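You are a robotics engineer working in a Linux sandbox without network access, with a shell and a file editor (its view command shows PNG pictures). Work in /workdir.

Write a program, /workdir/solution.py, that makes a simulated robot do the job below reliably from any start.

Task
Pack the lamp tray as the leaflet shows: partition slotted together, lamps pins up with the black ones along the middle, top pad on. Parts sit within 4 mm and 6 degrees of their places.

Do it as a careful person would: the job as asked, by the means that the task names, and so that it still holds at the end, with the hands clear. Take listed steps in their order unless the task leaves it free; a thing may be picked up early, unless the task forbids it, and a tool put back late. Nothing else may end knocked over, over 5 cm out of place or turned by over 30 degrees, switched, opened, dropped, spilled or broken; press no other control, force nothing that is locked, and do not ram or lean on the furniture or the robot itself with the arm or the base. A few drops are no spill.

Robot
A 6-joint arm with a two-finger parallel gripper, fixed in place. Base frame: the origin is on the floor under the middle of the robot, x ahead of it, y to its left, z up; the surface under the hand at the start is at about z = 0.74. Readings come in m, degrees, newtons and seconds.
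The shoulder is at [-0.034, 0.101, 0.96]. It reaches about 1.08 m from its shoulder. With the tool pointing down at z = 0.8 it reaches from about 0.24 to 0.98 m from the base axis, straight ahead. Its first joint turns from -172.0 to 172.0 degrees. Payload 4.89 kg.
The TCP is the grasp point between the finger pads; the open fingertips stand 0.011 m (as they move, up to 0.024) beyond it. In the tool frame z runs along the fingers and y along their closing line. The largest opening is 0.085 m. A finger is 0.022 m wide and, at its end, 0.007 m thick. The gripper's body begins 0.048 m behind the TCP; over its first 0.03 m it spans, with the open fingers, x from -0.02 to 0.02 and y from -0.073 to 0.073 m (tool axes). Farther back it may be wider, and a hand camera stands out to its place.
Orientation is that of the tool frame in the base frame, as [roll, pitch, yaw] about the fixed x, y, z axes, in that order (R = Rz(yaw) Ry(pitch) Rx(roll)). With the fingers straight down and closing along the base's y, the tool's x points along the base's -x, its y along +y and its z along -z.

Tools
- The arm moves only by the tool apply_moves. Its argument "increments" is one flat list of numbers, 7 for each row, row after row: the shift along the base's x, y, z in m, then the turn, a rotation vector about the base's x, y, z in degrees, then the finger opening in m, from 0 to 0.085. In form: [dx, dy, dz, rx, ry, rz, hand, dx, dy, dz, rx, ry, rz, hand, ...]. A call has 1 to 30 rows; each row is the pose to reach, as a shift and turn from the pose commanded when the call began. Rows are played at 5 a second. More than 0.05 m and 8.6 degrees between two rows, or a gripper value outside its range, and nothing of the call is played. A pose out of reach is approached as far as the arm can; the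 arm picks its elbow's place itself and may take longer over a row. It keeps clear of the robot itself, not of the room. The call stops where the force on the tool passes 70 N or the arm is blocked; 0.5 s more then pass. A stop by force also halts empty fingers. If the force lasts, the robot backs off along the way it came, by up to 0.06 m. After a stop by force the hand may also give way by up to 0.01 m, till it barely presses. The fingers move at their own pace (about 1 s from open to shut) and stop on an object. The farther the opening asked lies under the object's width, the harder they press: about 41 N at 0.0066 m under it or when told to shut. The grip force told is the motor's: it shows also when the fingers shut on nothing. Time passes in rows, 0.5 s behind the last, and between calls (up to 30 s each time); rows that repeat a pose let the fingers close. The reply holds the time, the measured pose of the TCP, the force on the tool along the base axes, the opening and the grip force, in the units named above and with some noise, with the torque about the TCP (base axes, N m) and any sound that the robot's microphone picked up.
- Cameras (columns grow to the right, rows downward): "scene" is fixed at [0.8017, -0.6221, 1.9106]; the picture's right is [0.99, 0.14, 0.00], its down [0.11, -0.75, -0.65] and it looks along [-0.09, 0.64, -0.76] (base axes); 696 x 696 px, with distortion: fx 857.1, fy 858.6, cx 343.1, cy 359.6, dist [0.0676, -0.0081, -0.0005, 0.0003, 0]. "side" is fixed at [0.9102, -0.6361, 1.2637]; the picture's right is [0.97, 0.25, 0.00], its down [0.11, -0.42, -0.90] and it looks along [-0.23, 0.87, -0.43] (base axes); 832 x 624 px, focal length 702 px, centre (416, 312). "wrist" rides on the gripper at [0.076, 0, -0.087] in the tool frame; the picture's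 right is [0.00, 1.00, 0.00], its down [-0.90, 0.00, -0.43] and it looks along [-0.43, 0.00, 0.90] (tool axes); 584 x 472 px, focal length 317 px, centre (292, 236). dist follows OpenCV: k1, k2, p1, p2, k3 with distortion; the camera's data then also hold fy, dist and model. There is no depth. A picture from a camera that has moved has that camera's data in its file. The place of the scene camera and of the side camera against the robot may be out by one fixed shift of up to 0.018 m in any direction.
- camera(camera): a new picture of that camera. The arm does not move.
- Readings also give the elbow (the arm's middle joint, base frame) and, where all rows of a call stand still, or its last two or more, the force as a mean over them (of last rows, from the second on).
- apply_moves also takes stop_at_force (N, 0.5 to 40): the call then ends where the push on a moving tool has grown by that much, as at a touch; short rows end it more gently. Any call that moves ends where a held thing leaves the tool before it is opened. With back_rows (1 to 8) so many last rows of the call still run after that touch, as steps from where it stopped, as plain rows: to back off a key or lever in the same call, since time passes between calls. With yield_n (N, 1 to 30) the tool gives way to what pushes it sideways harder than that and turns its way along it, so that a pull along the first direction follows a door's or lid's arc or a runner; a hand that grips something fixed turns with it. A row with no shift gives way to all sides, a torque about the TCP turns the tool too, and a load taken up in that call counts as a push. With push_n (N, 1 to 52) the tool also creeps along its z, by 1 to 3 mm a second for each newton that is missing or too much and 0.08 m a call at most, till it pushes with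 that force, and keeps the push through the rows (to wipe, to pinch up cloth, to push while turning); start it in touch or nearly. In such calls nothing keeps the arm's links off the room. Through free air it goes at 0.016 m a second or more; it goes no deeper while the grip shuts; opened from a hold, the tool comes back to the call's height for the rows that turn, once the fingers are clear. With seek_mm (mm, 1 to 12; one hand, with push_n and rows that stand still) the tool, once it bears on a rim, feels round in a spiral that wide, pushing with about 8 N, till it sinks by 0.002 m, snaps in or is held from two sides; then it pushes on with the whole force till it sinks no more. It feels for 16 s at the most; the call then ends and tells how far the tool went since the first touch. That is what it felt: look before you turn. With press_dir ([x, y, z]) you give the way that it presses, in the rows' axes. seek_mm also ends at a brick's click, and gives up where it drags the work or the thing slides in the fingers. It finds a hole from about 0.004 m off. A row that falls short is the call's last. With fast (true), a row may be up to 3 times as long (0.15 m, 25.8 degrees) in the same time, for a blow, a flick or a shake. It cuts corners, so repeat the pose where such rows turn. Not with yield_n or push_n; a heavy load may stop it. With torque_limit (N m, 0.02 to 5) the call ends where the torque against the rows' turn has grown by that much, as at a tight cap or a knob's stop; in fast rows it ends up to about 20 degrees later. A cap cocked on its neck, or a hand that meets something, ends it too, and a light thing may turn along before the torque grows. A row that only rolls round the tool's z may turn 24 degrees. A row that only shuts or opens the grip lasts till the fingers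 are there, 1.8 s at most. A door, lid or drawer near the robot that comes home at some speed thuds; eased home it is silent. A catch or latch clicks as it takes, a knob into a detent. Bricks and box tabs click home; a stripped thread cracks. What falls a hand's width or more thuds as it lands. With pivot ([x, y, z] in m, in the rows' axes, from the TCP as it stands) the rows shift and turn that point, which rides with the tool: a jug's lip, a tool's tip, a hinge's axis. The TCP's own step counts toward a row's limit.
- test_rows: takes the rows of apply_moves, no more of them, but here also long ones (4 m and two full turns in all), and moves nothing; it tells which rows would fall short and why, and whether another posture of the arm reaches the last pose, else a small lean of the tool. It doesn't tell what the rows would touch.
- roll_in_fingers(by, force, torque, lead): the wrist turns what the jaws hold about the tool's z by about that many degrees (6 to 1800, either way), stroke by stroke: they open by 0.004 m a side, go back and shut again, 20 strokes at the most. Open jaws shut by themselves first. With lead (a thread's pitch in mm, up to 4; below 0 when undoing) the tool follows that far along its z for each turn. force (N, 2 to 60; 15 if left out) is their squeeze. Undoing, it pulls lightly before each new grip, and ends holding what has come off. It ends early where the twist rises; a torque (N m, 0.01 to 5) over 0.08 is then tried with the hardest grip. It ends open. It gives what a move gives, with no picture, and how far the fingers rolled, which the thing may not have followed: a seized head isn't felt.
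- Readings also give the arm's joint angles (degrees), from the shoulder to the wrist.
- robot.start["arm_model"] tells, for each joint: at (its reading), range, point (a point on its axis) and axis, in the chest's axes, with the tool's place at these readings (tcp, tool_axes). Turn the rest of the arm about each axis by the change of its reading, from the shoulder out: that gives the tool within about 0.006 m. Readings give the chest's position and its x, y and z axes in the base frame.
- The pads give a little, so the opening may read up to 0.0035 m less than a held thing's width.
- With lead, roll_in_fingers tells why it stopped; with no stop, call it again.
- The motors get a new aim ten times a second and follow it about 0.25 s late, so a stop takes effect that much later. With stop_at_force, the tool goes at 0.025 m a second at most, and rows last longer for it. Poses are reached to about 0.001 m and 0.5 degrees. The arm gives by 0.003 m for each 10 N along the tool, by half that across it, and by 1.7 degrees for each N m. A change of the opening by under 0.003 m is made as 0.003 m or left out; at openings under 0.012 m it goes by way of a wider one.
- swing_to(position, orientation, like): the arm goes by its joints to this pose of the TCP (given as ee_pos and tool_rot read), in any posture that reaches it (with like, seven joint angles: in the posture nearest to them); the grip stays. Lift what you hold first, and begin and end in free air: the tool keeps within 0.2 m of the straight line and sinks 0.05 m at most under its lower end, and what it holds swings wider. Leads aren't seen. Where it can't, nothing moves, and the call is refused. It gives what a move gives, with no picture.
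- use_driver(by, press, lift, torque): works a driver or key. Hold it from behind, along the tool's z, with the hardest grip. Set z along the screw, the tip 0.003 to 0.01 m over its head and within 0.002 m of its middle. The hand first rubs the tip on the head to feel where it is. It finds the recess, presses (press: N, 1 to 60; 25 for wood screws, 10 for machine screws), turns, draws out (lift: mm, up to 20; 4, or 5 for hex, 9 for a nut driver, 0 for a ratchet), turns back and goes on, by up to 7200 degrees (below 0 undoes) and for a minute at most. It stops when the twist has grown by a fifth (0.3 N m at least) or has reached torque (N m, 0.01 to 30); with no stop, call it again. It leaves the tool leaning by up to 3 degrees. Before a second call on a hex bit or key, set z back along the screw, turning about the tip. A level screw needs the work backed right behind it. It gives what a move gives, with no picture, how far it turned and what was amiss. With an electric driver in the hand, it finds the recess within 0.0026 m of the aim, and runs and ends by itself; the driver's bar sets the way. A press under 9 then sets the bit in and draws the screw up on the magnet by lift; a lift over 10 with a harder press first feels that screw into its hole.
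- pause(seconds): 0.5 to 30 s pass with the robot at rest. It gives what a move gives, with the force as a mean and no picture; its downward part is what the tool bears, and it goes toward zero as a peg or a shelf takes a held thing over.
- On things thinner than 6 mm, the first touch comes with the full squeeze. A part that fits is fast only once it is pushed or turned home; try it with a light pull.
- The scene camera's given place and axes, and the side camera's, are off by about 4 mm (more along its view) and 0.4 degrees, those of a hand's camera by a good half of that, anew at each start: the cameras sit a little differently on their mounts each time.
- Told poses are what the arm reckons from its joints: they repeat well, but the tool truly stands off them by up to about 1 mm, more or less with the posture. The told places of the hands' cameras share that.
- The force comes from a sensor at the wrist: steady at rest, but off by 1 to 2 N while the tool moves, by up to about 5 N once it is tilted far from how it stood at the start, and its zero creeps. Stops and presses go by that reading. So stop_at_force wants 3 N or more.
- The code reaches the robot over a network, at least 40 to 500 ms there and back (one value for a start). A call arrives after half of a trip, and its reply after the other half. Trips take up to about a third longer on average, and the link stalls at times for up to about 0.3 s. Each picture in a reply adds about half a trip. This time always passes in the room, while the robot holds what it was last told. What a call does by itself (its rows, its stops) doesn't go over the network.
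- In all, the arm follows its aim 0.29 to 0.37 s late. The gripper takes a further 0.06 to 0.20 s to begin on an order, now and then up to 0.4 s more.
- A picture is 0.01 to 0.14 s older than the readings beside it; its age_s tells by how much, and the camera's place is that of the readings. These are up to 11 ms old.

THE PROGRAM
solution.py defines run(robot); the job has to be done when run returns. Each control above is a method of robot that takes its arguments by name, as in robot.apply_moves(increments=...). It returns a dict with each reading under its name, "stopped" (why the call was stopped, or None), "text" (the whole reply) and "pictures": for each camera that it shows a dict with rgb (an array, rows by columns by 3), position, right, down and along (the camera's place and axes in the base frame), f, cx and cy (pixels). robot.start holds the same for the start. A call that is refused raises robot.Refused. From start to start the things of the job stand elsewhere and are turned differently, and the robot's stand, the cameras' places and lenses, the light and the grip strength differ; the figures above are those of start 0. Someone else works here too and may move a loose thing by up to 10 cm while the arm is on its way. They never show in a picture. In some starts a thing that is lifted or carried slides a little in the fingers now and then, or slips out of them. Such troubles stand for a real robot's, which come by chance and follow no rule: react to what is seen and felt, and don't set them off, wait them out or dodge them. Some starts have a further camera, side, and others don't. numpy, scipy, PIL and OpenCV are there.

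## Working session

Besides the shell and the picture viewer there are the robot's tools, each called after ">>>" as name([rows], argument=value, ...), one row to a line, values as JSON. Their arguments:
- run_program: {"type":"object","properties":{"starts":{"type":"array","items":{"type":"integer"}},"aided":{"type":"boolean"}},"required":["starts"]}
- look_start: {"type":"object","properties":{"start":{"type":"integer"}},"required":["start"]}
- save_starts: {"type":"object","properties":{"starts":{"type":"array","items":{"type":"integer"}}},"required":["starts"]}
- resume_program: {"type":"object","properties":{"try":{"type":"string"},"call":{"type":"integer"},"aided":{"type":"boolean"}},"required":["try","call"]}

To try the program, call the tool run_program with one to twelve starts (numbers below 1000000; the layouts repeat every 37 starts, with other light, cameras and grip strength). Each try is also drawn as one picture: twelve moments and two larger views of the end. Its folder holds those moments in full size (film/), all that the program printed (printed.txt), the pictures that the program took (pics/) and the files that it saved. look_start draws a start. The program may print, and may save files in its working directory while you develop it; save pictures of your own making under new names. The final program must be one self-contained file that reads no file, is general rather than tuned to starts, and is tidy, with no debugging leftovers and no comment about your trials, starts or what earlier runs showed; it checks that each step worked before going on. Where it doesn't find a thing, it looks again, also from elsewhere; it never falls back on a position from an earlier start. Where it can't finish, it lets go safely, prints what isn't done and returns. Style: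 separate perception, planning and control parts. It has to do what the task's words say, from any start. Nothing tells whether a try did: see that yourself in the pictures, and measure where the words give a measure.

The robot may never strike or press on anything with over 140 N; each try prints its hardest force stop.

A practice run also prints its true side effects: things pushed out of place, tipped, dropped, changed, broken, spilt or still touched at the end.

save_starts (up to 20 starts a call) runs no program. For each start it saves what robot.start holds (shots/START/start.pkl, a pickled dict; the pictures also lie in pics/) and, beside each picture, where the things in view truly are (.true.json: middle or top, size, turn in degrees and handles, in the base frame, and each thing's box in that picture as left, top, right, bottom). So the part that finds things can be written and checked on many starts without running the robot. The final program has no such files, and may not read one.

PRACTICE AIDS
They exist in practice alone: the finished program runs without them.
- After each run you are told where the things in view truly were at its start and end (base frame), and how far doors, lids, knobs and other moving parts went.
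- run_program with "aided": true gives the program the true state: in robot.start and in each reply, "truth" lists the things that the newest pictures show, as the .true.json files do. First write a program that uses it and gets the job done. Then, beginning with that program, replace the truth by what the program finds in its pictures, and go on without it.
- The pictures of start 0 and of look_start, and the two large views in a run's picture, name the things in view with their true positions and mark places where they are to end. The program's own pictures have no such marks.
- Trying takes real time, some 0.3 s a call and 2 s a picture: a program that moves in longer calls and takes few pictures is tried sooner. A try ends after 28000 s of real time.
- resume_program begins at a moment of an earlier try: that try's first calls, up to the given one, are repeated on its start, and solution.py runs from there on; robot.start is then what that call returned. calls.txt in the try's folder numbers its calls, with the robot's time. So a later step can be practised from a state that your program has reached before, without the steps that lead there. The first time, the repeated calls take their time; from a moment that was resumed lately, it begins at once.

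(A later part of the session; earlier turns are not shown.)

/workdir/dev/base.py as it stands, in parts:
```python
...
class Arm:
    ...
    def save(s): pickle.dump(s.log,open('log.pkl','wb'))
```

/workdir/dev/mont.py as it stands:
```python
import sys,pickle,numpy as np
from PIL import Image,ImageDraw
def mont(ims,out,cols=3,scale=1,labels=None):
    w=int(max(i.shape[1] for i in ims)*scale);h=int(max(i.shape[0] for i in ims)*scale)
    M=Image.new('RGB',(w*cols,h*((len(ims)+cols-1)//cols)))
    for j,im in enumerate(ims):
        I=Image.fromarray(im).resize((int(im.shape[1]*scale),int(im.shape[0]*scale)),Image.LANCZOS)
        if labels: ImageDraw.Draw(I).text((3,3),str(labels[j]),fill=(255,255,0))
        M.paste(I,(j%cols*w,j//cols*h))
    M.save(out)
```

View /workdir/v/a.png

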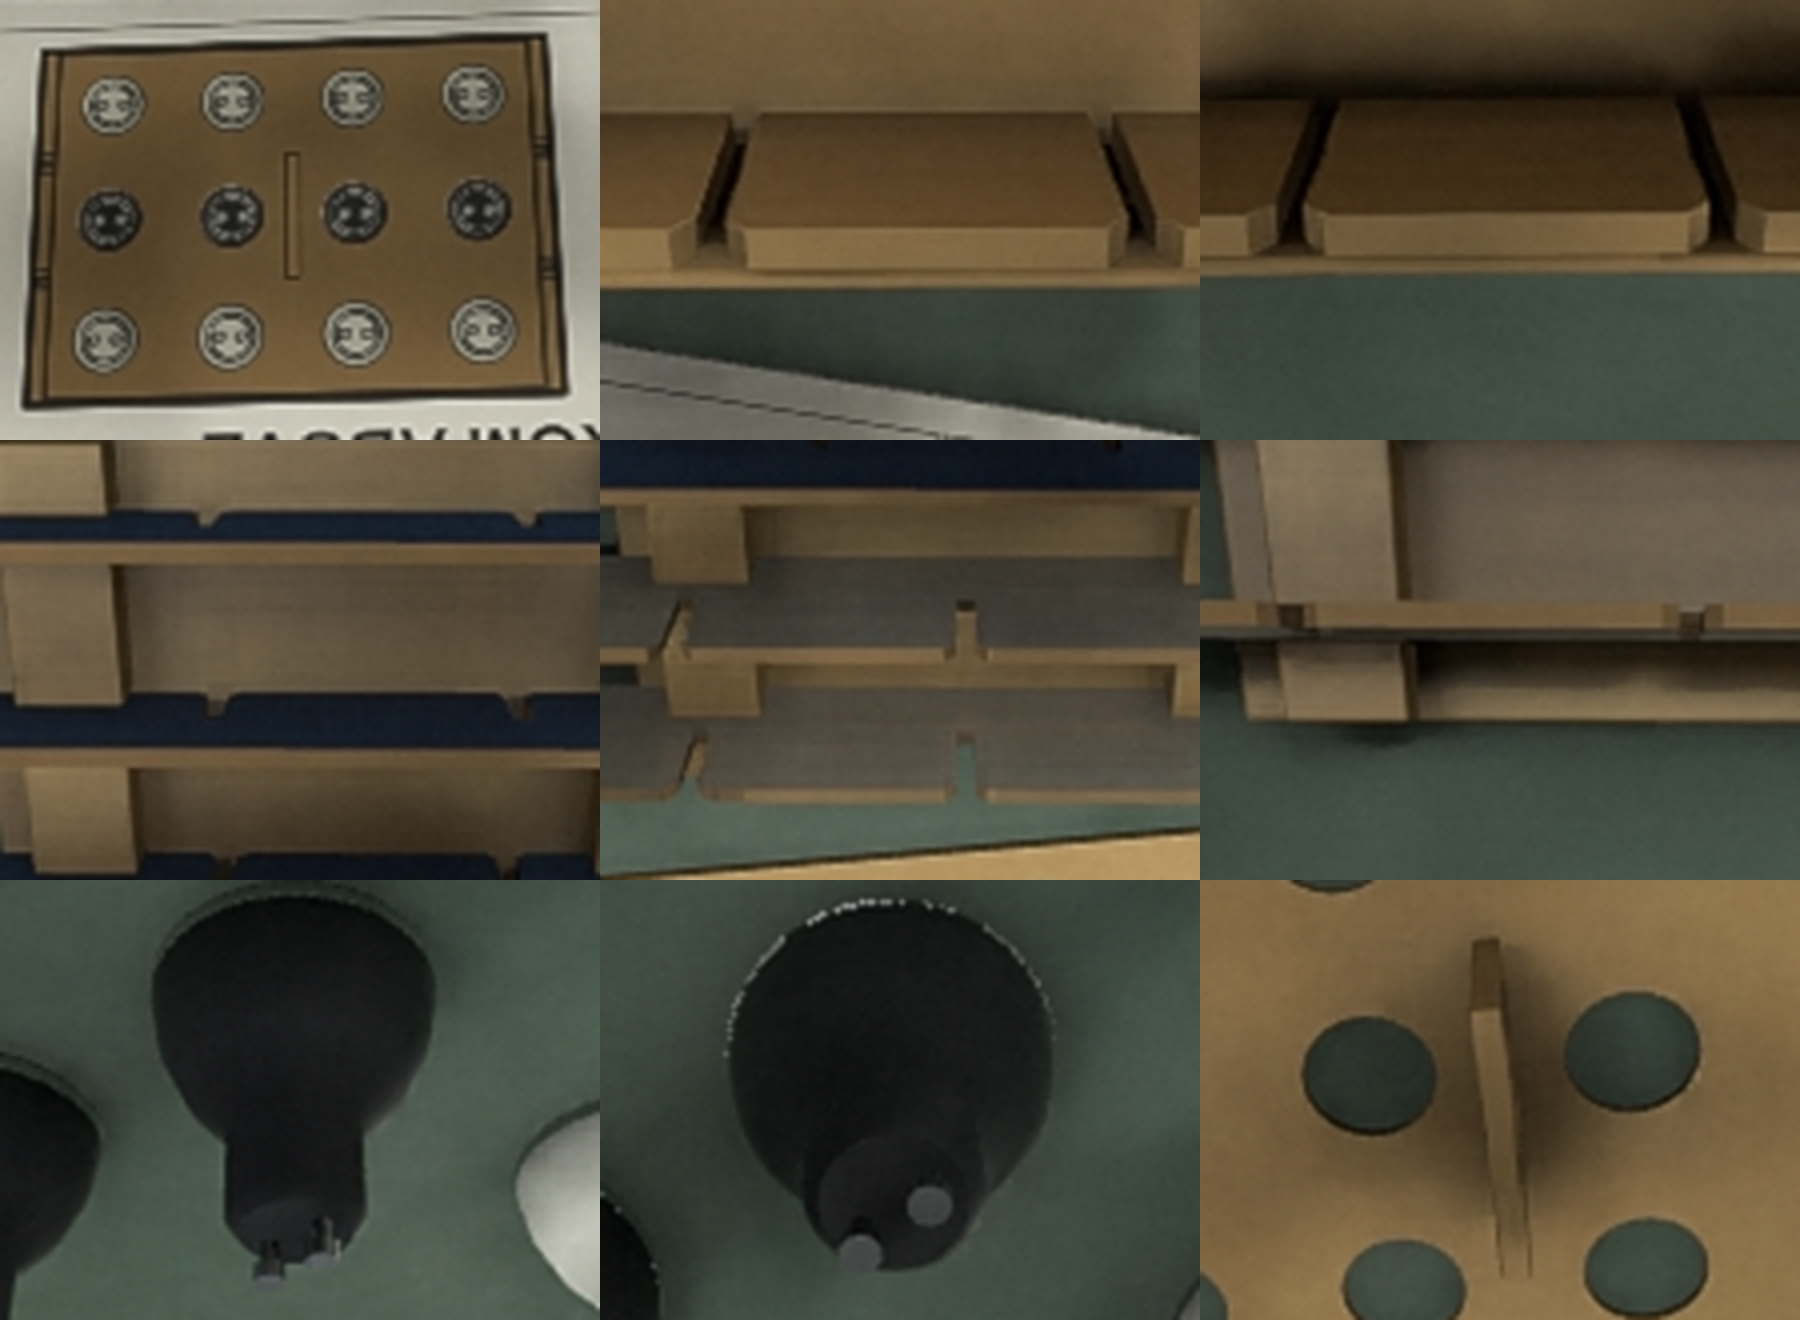

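View /workdir/v/b.png

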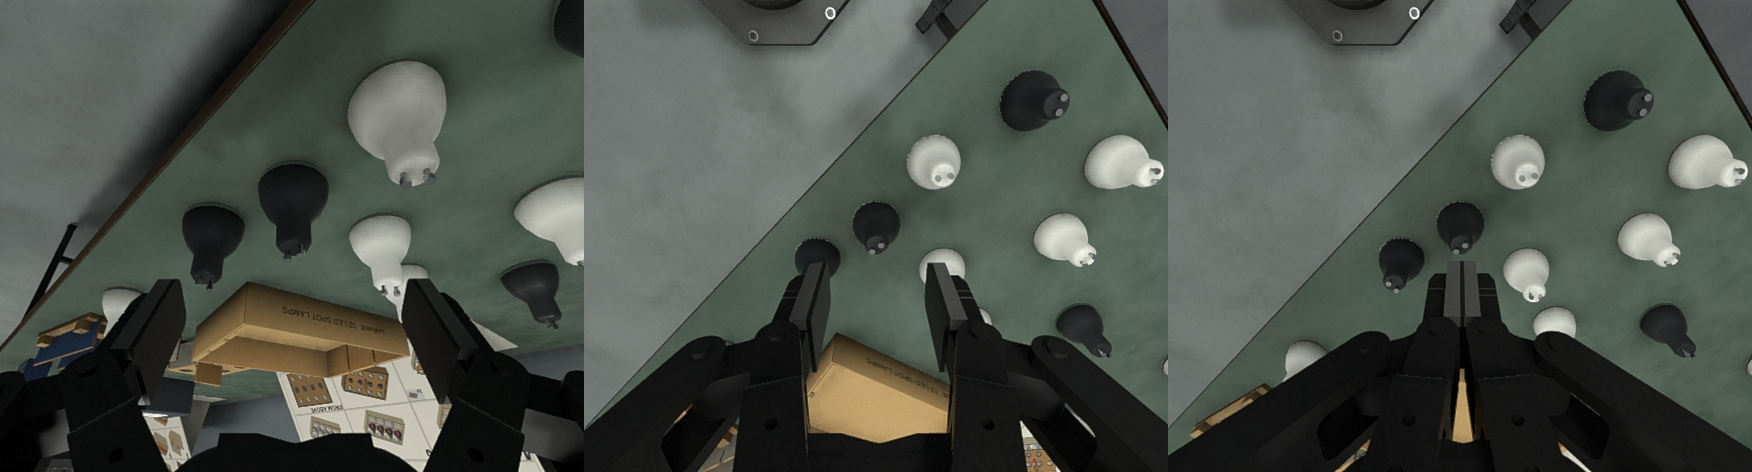

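```bash
cd /workdir; cat > dev/cam0.py <<'E'
import numpy as np, cv2
def project(c,P):
    P=np.asarray(P,float)
    q=(P-c['position'])@np.array([c['right'],c['down'],c['along']]).T
    x=q[...,0]/q[...,2];y=q[...,1]/q[...,2]
    if 'dist' in c:
        k1,k2,p1,p2,k3=c['dist'];r=x*x+y*y;g=1+r*(k1+r*(k2+r*k3))
        x,y=x*g+2*p1*x*y+p2*(r+2*x*x),y*g+p1*(r+2*y*y)+2*p2*x*y
    return np.stack([c['f']*x+c['cx'],c.get('fy',c['f'])*y+c['cy']],-1)
def rectify(c,x0,x1,y0,y1,z,res):
    X,Y=np.meshgrid(np.arange(x0,x1,res),np.arange(y1,y0,-res))
    uv=project(c,np.stack([X,Y,0*X+z],-1)).astype(np.float32)
    return cv2.remap(c['rgb'],uv[...,0]-.5,uv[...,1]-.5,cv2.INTER_CUBIC)
E
python3 -c "
import sys;sys.path.insert(0,'dev')
from mont import *
from cam0 import *
ims=[]
for i in range(37):
    s=pickle.load(open(f'shots/{i}/start.pkl','rb'))
    c=s['pictures']['scene']
    im=rectify(c,0.2,1.3,-0.45,0.8,0.742,0.004)
    for r in (0.92,1.0): cv2.circle(im,(int((0.06-0.2)/.004),int(0.8/.004)),int(r/.004),(255,0,0),1)
    ims.append(im); print(i,c['rgb'].shape,round(c['f']),c['position'],c.get('model'),c.get('dist'),'side',s['pictures']['side']['position'], [k for k in s['pictures']['wrist'] if k in('dist','model')]) if i%4==0 else 0
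mont(ims,'v/a.png',7,1,list(range(37)))
"
```

```text
0 (696, 696, 3) 857 [ 0.8017 -0.6221  1.9106] radial [ 0.0676 -0.0081 -0.0005  0.0003  0.    ] side [ 0.9102 -0.6361  1.2637] []
4 (696, 696, 3) 939 [ 0.8958 -1.1062  2.1171] radial [ 0.0676 -0.0081 -0.0005  0.0003  0.    ] side [ 1.2017 -0.64    1.2902] []
8 (696, 696, 3) 714 [-0.1289  0.4967  1.4871] radial [ 0.0676 -0.0081 -0.0005  0.0003  0.    ] side [ 0.9358 -1.1832  1.1251] []
12 (696, 696, 3) 618 [0.1071 0.3245 1.6396] radial [ 0.0676 -0.0081 -0.0005  0.0003  0.    ] side [-0.3628  0.8071  1.3259] []
16 (696, 696, 3) 645 [ 0.8772 -0.4558  1.5895] radial [ 0.0676 -0.0081 -0.0005  0.0003  0.    ] side [-0.1846  0.4445  1.2529] []
20 (696, 696, 3) 717 [ 0.8232 -0.3009  1.6945] radial [ 0.0676 -0.0081 -0.0005  0.0003  0.    ] side [-0.1796  0.5375  1.2732] []
24 (696, 696, 3) 923 [ 0.78   -0.5977  1.9475] radial [ 0.0676 -0.0081 -0.0005  0.0003  0.    ] side [-0.1472  0.6252  1.186 ] []
28 (696, 696, 3) 584 [ 0.9946 -0.8359  1.4243] radial [ 0.0676 -0.0081 -0.0005  0.0003  0.    ] side [-0.085   0.5034  1.1253] []
32 (696, 696, 3) 667 [ 0.689  -0.6952  1.5106] radial [ 0.0676 -0.0081 -0.0005  0.0003  0.    ] side [-0.2751  0.4789  1.256 ] []
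36 (696, 696, 3) 673 [ 0.9359 -0.5053  1.5723] radial [ 0.0676 -0.0081 -0.0005  0.0003  0.    ] side [ 1.3389 -0.5776  1.1211] []
```

View /workdir/v/a.png

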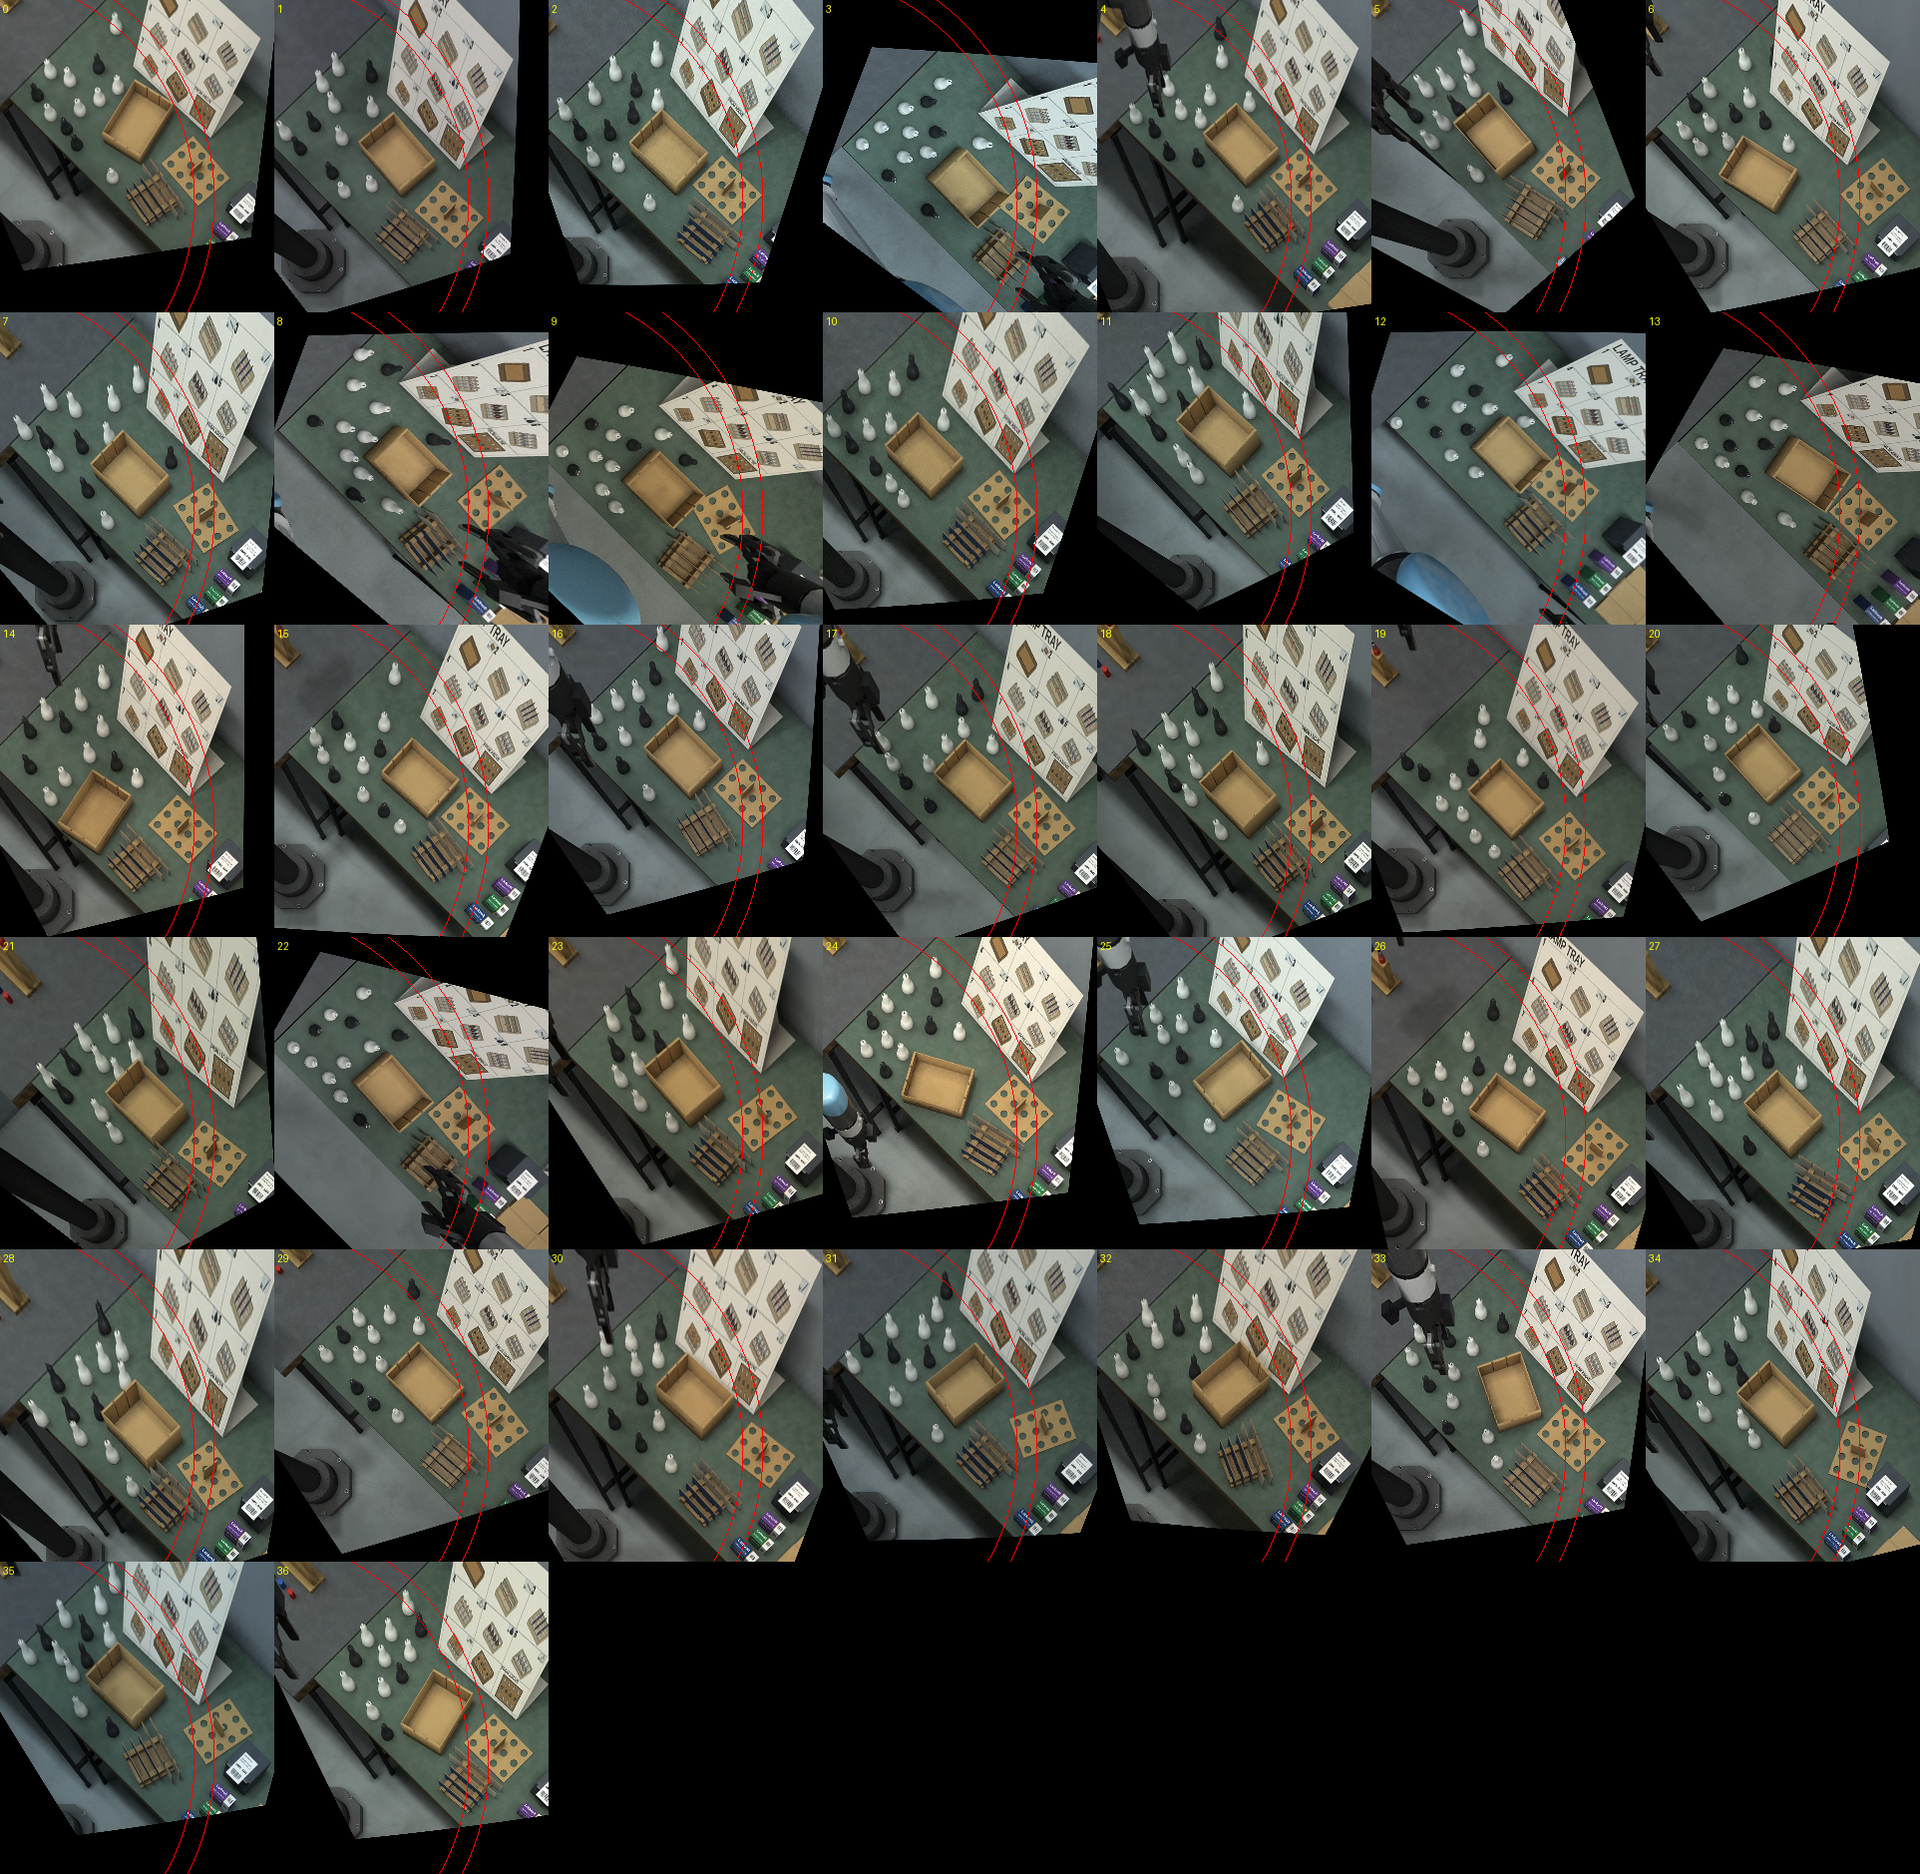

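```bash
cd /workdir; python3 -c "
import sys;sys.path.insert(0,'dev')
from mont import *
from scipy.spatial.transform import Rotation as Rot
np.set_printoptions(precision=4,suppress=True,linewidth=200)
ims=[]
for i in range(0,37,4):
    s=pickle.load(open(f'shots/{i}/start.pkl','rb'))
    c=s['pictures']['wrist'];m=s['arm_model']
    R=np.array(m['tool_axes']).T; C=np.array([c['right'],c['down'],c['along']])
    P=np.array(m['point']);A=np.array(m['axis']);rad=np.cross(A[1],A[0])
    loc=np.c_[(P-P[0])@rad,(P-P[0])@A[1],P[:,2]]
    print(i,R.T@(c['position']-s['ee_pos']),(C@R)[2],(C@R)[0],np.array(m['tcp'])+s['chest position']-s['ee_pos'],np.linalg.norm((loc[3]-loc[1])[[0,2]]).round(4),np.linalg.norm((loc[4]-loc[3])[[0,2]]).round(4),loc[5,1].round(4),np.linalg.norm(m['tcp']-P[6]).round(4),m['at'])
    ims.append(c['rgb'][260:400,100:490])
mont(ims,'v/a.png',4,1.2)
print(m['range'])
"
```

```text
0 [ 0.0755 -0.0012 -0.0862] [-0.4308 -0.0003  0.9024] [-0.0005  1.      0.0001] [ 0.     -0.0002 -0.0001] 0.425 0.392 0.1339 0.1421 [43.0, -8.68, 0.0, 119.68, 110.92, 89.91, 42.88]
4 [ 0.0756 -0.0008 -0.0868] [-0.4288 -0.0006  0.9034] [0.0001 1.     0.0006] [ 0.     -0.0003  0.0001] 0.425 0.392 0.134 0.142 [-8.55, 1.93, 0.0, 100.23, 102.1, 90.01, -8.56]
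8 [ 0.0753 -0.0011 -0.0865] [-0.4296 -0.0003  0.903 ] [0.0009 1.     0.0006] [-0.0002 -0.0002  0.0002] 0.425 0.392 0.134 0.142 [-2.97, 0.99, 0.0, 105.44, 106.44, 90.01, -2.98]
12 [ 0.0764  0.     -0.0863] [-0.43   -0.0001  0.9028] [0.0004 1.     0.0002] [0.0003 0.     0.0002] 0.425 0.392 0.134 0.142 [-31.71, 9.8, 0.0, 89.19, 99.04, 90.01, -31.62]
16 [ 0.0757 -0.0008 -0.0864] [-0.4305 -0.0003  0.9026] [0.0011 1.     0.0008] [ 0.0001 -0.0001  0.0001] 0.425 0.392 0.134 0.1421 [-12.52, -1.12, 0.0, 105.85, 104.71, 90.12, -12.48]
20 [ 0.0753  0.0011 -0.0863] [-0.4316 -0.0008  0.9021] [-0.0006  1.      0.0005] [0.     0.0002 0.0002] 0.425 0.3921 0.134 0.142 [16.81, -10.16, 0.0, 114.5, 104.3, 90.03, 16.9]
24 [ 0.0758  0.0008 -0.0862] [-0.4298 -0.0002  0.903 ] [0.0003 1.     0.0004] [ 0.0004  0.0002 -0.0002] 0.4249 0.3919 0.134 0.142 [-40.94, -9.02, 0.0, 121.66, 112.68, 90.07, -40.95]
28 [ 0.075  -0.0005 -0.0862] [-0.43    0.0011  0.9027] [ 0.0003  1.     -0.0012] [ 0.      0.0001 -0.0002] 0.425 0.392 0.134 0.142 [-52.81, 4.67, 0.0, 98.06, 102.73, 89.82, -52.83]
32 [ 0.075   0.0007 -0.0861] [-0.4294  0.0011  0.9031] [ 0.0014  1.     -0.0005] [ 0.      0.0001 -0.0002] 0.425 0.392 0.134 0.142 [11.88, -14.35, 0.0, 113.46, 99.12, 90.0, 11.88]
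36 [ 0.075  -0.0004 -0.0864] [-0.4316 -0.0019  0.9021] [-0.0005  1.      0.0017] [-0.0001 -0.0001  0.0001] 0.425 0.392 0.134 0.1421 [-11.82, -0.83, 0.0, 98.87, 98.0, 89.89, -11.89]
[[-170.0, 170.0], [-95.0, 112.0], [0.0, 0.0], [2.0, 164.0], [-66.0, 273.0], [-170.0, 170.0], [-175.0, 175.0]]
```

View /workdir/v/a.png

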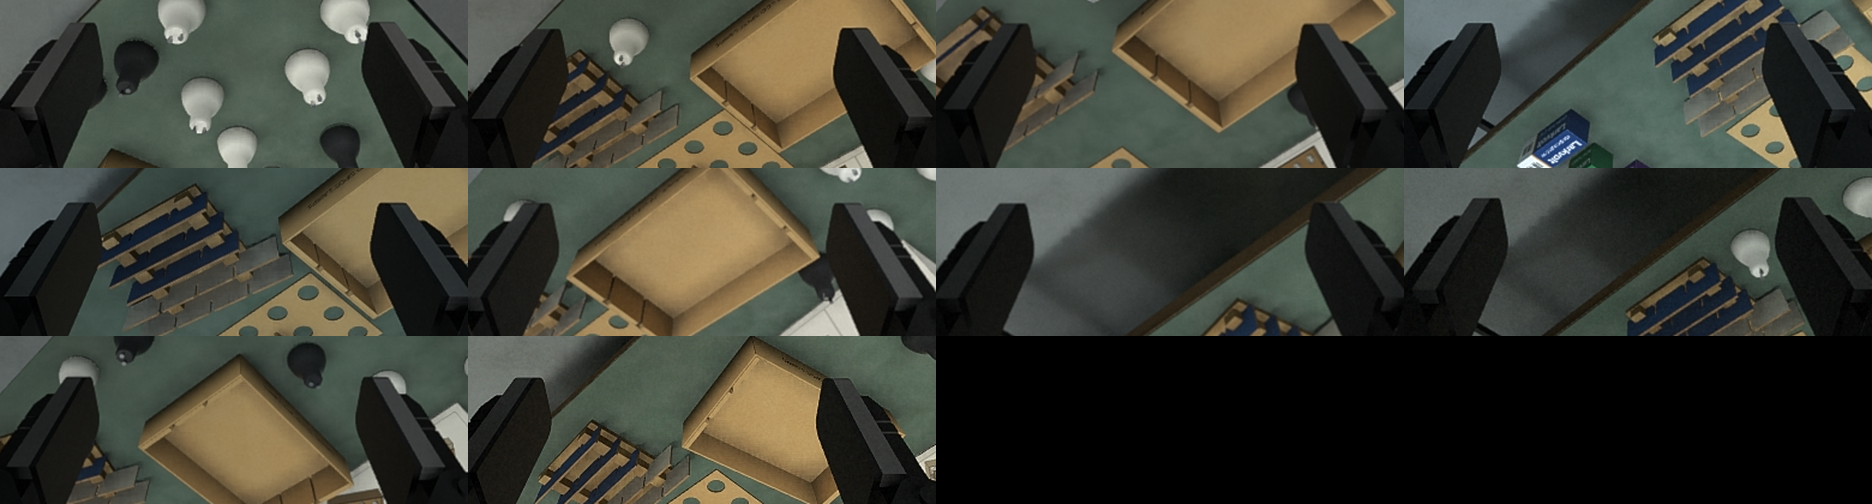

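```bash
cd /workdir; python3 - <<'E'
import pickle,re,numpy as np
from scipy.spatial.transform import Rotation as Rot
np.set_printoptions(precision=4,suppress=True,linewidth=200)
L=pickle.load(open('runs/003_start0/log.pkl','rb'))
rows=[l for l in open('runs/003_start0/printed.txt') if l.startswith('go')]
del rows[23]
for l,(t,o) in list(zip(rows,L))[::2]:
    b=re.findall(r'\[([^\]]*)\]',l); p=np.array(eval(b[1])); R=Rot.from_euler('xyz',eval(b[2]),degrees=True).as_matrix()
    c=o['pictures']['wrist'];C=np.array([c['right'],c['down'],c['along']])
    print(R.T@(c['position']-p),(C@R)[2],(C@R)[0])
E
mkdir -p src
```

```text
[ 0.0757 -0.0011 -0.0863] [-0.4308  0.0007  0.9024] [-0.0001  1.     -0.0008]
[ 0.0759 -0.0011 -0.0866] [-0.4303  0.0001  0.9026] [-0.      1.     -0.0002]
[ 0.0765  0.0006 -0.0865] [-0.4297 -0.0011  0.903 ] [-0.0007  1.      0.0008]
[ 0.0766 -0.0003 -0.0867] [-0.4309 -0.0004  0.9024] [-0.0005  1.      0.0002]
[ 0.0748  0.0005 -0.0865] [-0.4303 -0.0004  0.9027] [-0.0005  0.9999  0.0003]
[ 0.0766 -0.0005 -0.0864] [-0.4315 -0.0018  0.9021] [-0.0012  1.      0.0014]
[ 0.0757 -0.001  -0.0864] [-0.4308 -0.0013  0.9024] [-0.001   1.      0.0008]
[ 0.0761 -0.0006 -0.0867] [-0.43   -0.0005  0.9028] [-0.0002  1.      0.0004]
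[ 0.0759 -0.0008 -0.0862] [-0.4309 -0.0001  0.9024] [-0.0015  1.     -0.0004]
[ 0.0758 -0.001  -0.0865] [-0.4307  0.0002  0.9025] [-0.001   1.     -0.0006]
[ 0.0763 -0.0001 -0.0864] [-0.4297 -0.0012  0.903 ] [-0.0004  0.9999  0.0011]
[ 0.076  -0.0011 -0.0864] [-0.4302 -0.0002  0.9027] [0.     1.     0.0001]
[ 0.076  -0.0009 -0.0862] [-0.4309  0.0008  0.9024] [ 0.0001  1.     -0.0009]
[ 0.076  -0.0009 -0.0862] [-0.4309  0.0008  0.9024] [ 0.0002  1.     -0.0009]
```

```bash
cd /workdir; cat > dev/ba0.py <<'E'
import sys;sys.path.insert(0,'dev')
import pickle,re,numpy as np,cv2
from scipy.spatial.transform import Rotation as Rot
from scipy.optimize import least_squares
from scipy.ndimage import map_coordinates
from cam0 import *
from mont import *
np.set_printoptions(precision=4,suppress=True,linewidth=200)
L=pickle.load(open('runs/003_start0/log.pkl','rb'))
rows=[l for l in open('runs/003_start0/printed.txt') if l.startswith('go')]
del rows[23]
M=np.array([[0,1,0],[-.9026,0,-.4305],[-.4305,0,.9026]])
def cam(i,m,alpha=1):
    c=dict(L[i][1]['pictures']['wrist']);C=np.array([c['right'],c['down'],c['along']])
    ee=np.array(eval(re.findall(r'\[([^\]]*)\]',rows[i])[1]))
    p0=ee+C.T@M@np.array([0.0757,0,-0.0864])
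    p=p0+alpha*(c['position']-p0)
    c['position']=p+C.T@m[:3]; C=Rot.from_rotvec(m[3:6]).as_matrix()@C
    c['right'],c['down'],c['along']=C
    return c
def trayedges(d):
    a,b,ai,bi,h=d; P=[];N=[]
    for s in (1,-1):
        for t in np.linspace(-.9,.9,40):
            P+=[(t*.11,s*b,h),(t*.11,s*bi,h)];N+=[(0,s,0),(0,-s,0)]
        for t in np.linspace(-.95,.95,40):
            if abs(abs(t*.083)-.0285)<.006: continue
            P+=[(s*a,t*.083,h),(s*ai,t*.083,h)];N+=[(s,0,0),(-s,0,0)]
    return np.array(P),np.array(N,float)
def world(x,P):
    return P@Rot.from_euler('z',x[2]).as_matrix().T+[x[0],x[1],0.74]
def search(c,P,N,r):
    uv=project(c,P);n=project(c,P+1e-4*N)-uv
    T=np.cross(N,[0,0,1]);t=project(c,P+1e-4*T)-uv;t/=np.linalg.norm(t,axis=1)[:,None]
    nn=np.c_[t[:,1],-t[:,0]];nn*=np.sign((nn*n).sum(1))[:,None]
    im=c['rgb'].astype(np.float32);ch=cv2.GaussianBlur(im[...,0]-.6*im[...,2],(0,0),.6)
    s=np.arange(-r-1,r+1.01,.25)
    prof=0
    for k in(-1.5,-.5,.5,1.5):
        q=uv[:,None]+s[None,:,None]*nn[:,None]+k*t[:,None]-.5
        prof=prof+map_coordinates(ch,[q[...,1],q[...,0]],order=3)/4
    g=prof[:,:-4]-prof[:,4:];ss=s[2:-2]
    j=g[:,1:-1].argmax(1)+1;I=np.arange(len(j));a,b,cc=g[I,j-1],g[I,j],g[I,j+1]
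    off=ss[j]+.25*np.clip(.5*(a-cc)/(a-2*b+cc-1e-9),-1,1)
    ok=(b>4)&(uv[:,0]>5)&(uv[:,0]<579)&(uv[:,1]>5)&(uv[:,1]<420)&((uv[:,1]<272)|(abs(uv[:,0]-294)<100))
    return uv+off[:,None]*nn,nn,ok
if __name__=='__main__':
  for alpha in (0,1,2,-1):
    x=np.r_[0.743,0.274,np.radians(58),np.zeros(6),.122,.0875,.112,.0845,.048]
    V=[0,1,2,3,4,5,6,7,8]
    for r in (7,5,3,2,2,2):
        P,N=trayedges(x[9:]);obs=[]
        for i in V: obs.append(search(cam(i,x[3:9],alpha),world(x,P),world(x,N)-world(x,0*N),r))
        def res(x):
            P=world(x,trayedges(x[9:])[0])
            return np.concatenate([((project(cam(i,x[3:9],alpha),P)-o[0])*o[1]).sum(1)[o[2]] for i,o in zip(V,obs)]+[[(x[13]-.048)*1e5],x[3:6]*50,(x[9:13]-[.122,.0875,.112,.0845])*(1e5 if r>4 else 0)])
        s=least_squares(res,x,loss='cauchy',f_scale=r/6,x_scale=1e-3);x=s.x
    print(alpha,x[:2],np.degrees(x[2]),x[3:6]*1e3,np.degrees(x[6:9]),x[9:]*1e3,np.median(abs(s.fun)),s.cost)
    if alpha==1: np.save('dev/x0.npy',x)
E
python3 dev/ba0.py
```

```text
0 [0.7421 0.2754] 58.236753282399086 [-0.4209  2.6321 -2.0563] [-0.1299  0.0506 -0.0296] [121.7256  87.251  113.0077  84.6406  48.    ] 0.14896183792898582 42.995248619196815
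1 [0.742  0.2745] 58.26449077290206 [-0.4941  2.42   -2.026 ] [-0.0787  0.0285 -0.0132] [121.7782  87.2942 113.0708  84.6582  48.    ] 0.19347067613267405 53.684869555034545
2 [0.742  0.2735] 58.35160913886478 [-0.438   2.1776 -2.0378] [-0.0101  0.0316  0.0697] [121.8403  87.4138 113.1654  84.7525  48.    ] 0.25536942672705765 82.48857904217945
-1 [0.7422 0.2764] 58.18800479286591 [-0.5895  2.74   -1.9654] [-0.1601  0.0263 -0.0748] [121.6194  87.1259 112.891   84.5178  48.    ] 0.18812564901570442 62.3278983453694
```

```bash
cd /workdir; cat > dev/t1.py <<'E'
from ba0 import *
D=[];A=[];B=[]
for i in range(24):
    c=L[i][1]['pictures']['wrist'];C=np.array([c['right'],c['down'],c['along']])
    b=re.findall(r'\[([^\]]*)\]',rows[i]);ee=np.array(eval(b[1]));R=Rot.from_euler('xyz',eval(b[2]),degrees=True).as_matrix()
    print(i,ee,eval(b[2])[2],(c['position']-ee-C.T@M@[0.0757,0,-0.0864])*1e3,Rot.from_matrix(C.T@M@R.T).as_rotvec(degrees=True).round(2))
x=np.load('dev/x0.npy');x[3:6]=np.array([-0.4209,2.6321,-2.0563])*1e-3;x[6:9]=np.radians([-0.1299,0.0506,-0.0296]);x[:2]=0.7421,0.2754
def rect(i,o,u,v,w,h,res=0.0001):
    c=cam(i,x[3:9],0);a,b=np.meshgrid(np.arange(-w,w,res),np.arange(h,-h,-res))
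    uv=project(c,np.array(o)+a[...,None]*u+b[...,None]*v).astype(np.float32)
    im=cv2.remap(c['rgb'],uv[...,0]-.5,uv[...,1]-.5,cv2.INTER_CUBIC)
    im=np.clip(im*1.4,0,255).astype(np.uint8)
    for k in range(0,im.shape[1],int(round(.001/res))): im[:(12 if (k-im.shape[1]//2)%round(.005/res)==0 else 5),k]=255
    for k in range(0,im.shape[0],int(round(.001/res))): im[k,:(12 if (k-im.shape[0]//2)%round(.005/res)==0 else 5)]=255
    return im
if __name__=='__main__':
    u=np.array([np.cos(x[2]),np.sin(x[2]),0]);v=np.cross([0,0,1],u);z=np.array([0,0,1.]);T=np.r_[x[:2],.74]
    ims=[rect(6,T+u*.113+z*.025,v,z,.045,.03),rect(6,T+u*.113+z*.048,v,u,.045,.03)]
    a=np.radians(-55);u=np.array([np.cos(a),np.sin(a),0]);v=np.cross([0,0,1],u)
    ims+=[rect(14,np.array([.83,.005,.766])-v*.0015-u*.03,u,z,.045,.03),rect(17,np.array([.858,.024,.784])-u*.03,u,v,.045,.03)]
    ims+=[rect(14,np.array([.802,-.014,.766])-v*.0015,u,z,.045,.03),rect(14,np.array([.83,.005,.766])-v*.0015-u*.09,u,z,.045,.03)]
    mont(ims,'v/a.png',2)
E
cd /workdir; PYTHONPATH=dev python3 dev/t1.py
```

```text
Traceback (most recent call last):
  File "/workdir/dev/t1.py", line 1, in <module>
    from ba0 import *
  File "/workdir/dev/ba0.py", line 2, in <module>
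    import pickle,re,numpy as np,cv2
ModuleNotFoundError: No module named 'cv2'
```

View /workdir/v/a.png

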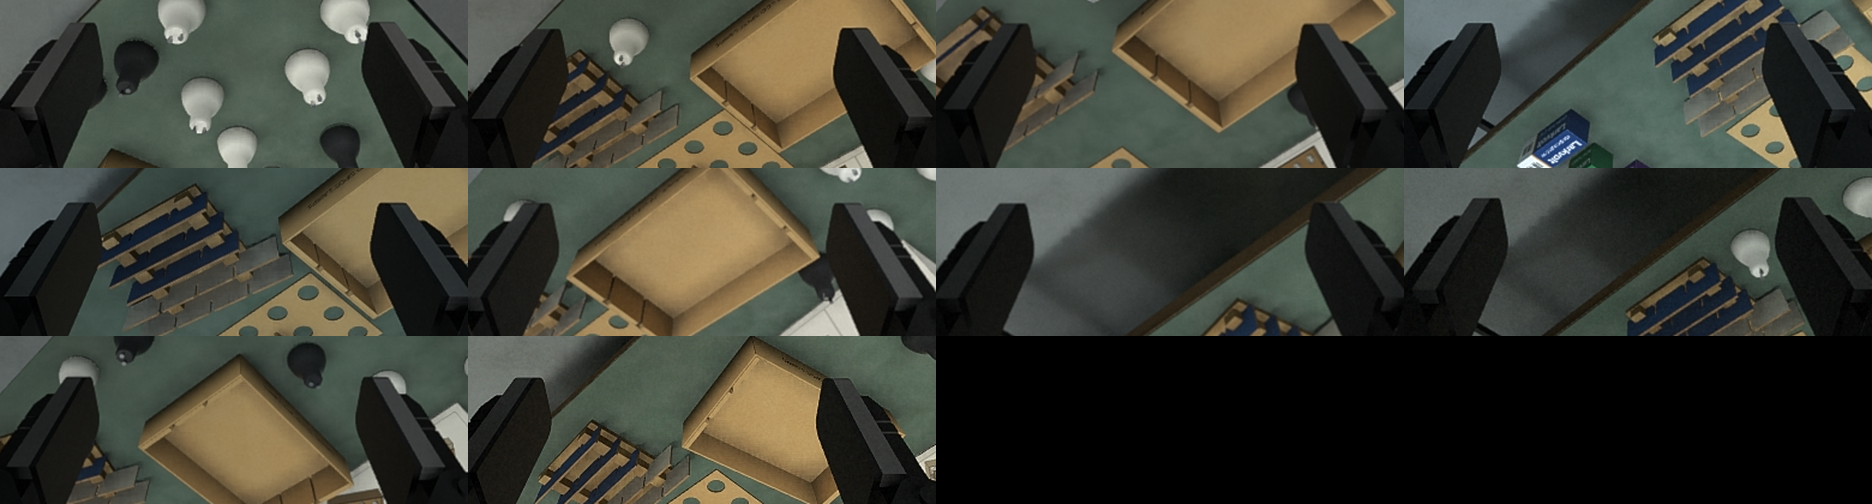

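```bash
cd /workdir; python3 dev/t1.py
```

```text
0 [0.6682 0.2739 0.9888] -179.9 [ 0.0762 -1.011  -0.1083] [ 0.05 -0.02 -0.01]
1 [0.72   0.2884 0.8899] 147.8 [-0.1454 -0.9145  0.1578] [ 0.04 -0.02  0.02]
2 [0.7163 0.2734 0.8892] -180.0 [-0.2247 -1.1369  0.1547] [0.01 0.01 0.  ]
3 [0.7291 0.2506 0.8893] -121.9 [ 0.0998 -1.0404  0.1572] [-0.01 -0.06 -0.02]
4 [0.7478 0.2469 0.8898] -80.0 [-0.3034 -0.9318 -0.0051] [-0.04 -0.06 -0.04]
5 [0.7658 0.2597 0.8899] -32.1 [ 0.0426 -0.9718 -0.1317] [-0.03 -0.07 -0.01]
6 [0.8051 0.3734 0.8467] -121.9 [-0.1343 -0.8797  0.2948] [ 0.01 -0.02 -0.03]
7 [0.69   0.2736 0.9436] 179.9 [-0.3148 -0.9664  0.0818] [-0.01 -0.06 -0.06]
8 [0.6806 0.1739 0.8463] 57.9 [-0.1226 -1.019   0.0781] [ 0.02  0.01 -0.03]
9 [0.6897 0.2742 0.9438] 179.9 [-0.0327 -0.9907 -0.0595] [ 0.02  0.02 -0.06]
10 [0.8752 0.3251 0.9793] -134.8 [-0.0225 -1.04   -0.1656] [ 0.01 -0.08 -0.09]
11 [0.9409 0.2702 0.8945] -134.9 [-0.3035 -0.87   -0.2656] [-0.07 -0.02 -0.  ]
12 [0.69   0.2737 0.9435] 179.9 [-0.0238 -1.1865 -0.0083] [-0.05 -0.02 -0.06]
13 [ 0.773  -0.0144  0.8999] 179.9 [-0.1827 -0.725  -0.1848] [-0.03 -0.04 -0.04]
14 [ 0.7774 -0.0297  0.8994] -145.0 [ 0.015  -0.7287  0.2608] [-0.04  0.01 -0.01]
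15 [0.7844 0.0084 0.9   ] 125.3 [-0.1149 -0.7976 -0.0941] [-0.02 -0.01 -0.04]
16 [0.9247 0.0898 0.8975] -180.0 [-0.1158 -0.8129 -0.1941] [ 0.03 -0.03 -0.08]
17 [0.931  0.0696 0.8975] -144.8 [-0.1095 -0.7806 -0.236 ] [-0.01  0.02 -0.09]
18 [0.6899 0.2741 0.9435] -179.8 [-0.0836 -1.0498  0.0782] [ 0.04 -0.01 -0.06]
19 [0.5179 0.3387 0.8375] -179.8 [-0.0947 -0.9767  0.0751] [ 0.02 -0.   -0.05]
20 [0.5143 0.3452 0.8378] -120.1 [-0.1725 -0.6728 -0.0669] [-0.08 -0.03 -0.02]
21 [0.4652 0.2669 0.8375] 180.0 [-0.1026 -0.6566  0.1609] [0.01 0.   0.01]
22 [0.4023 0.2665 0.856 ] 180.0 [-0.3232 -1.1119 -0.1955] [-0.01  0.02 -0.  ]
23 [0.4027 0.2667 0.9562] -179.9 [-0.2678 -0.8417 -0.1324] [ 0.05 -0.02  0.  ]
```

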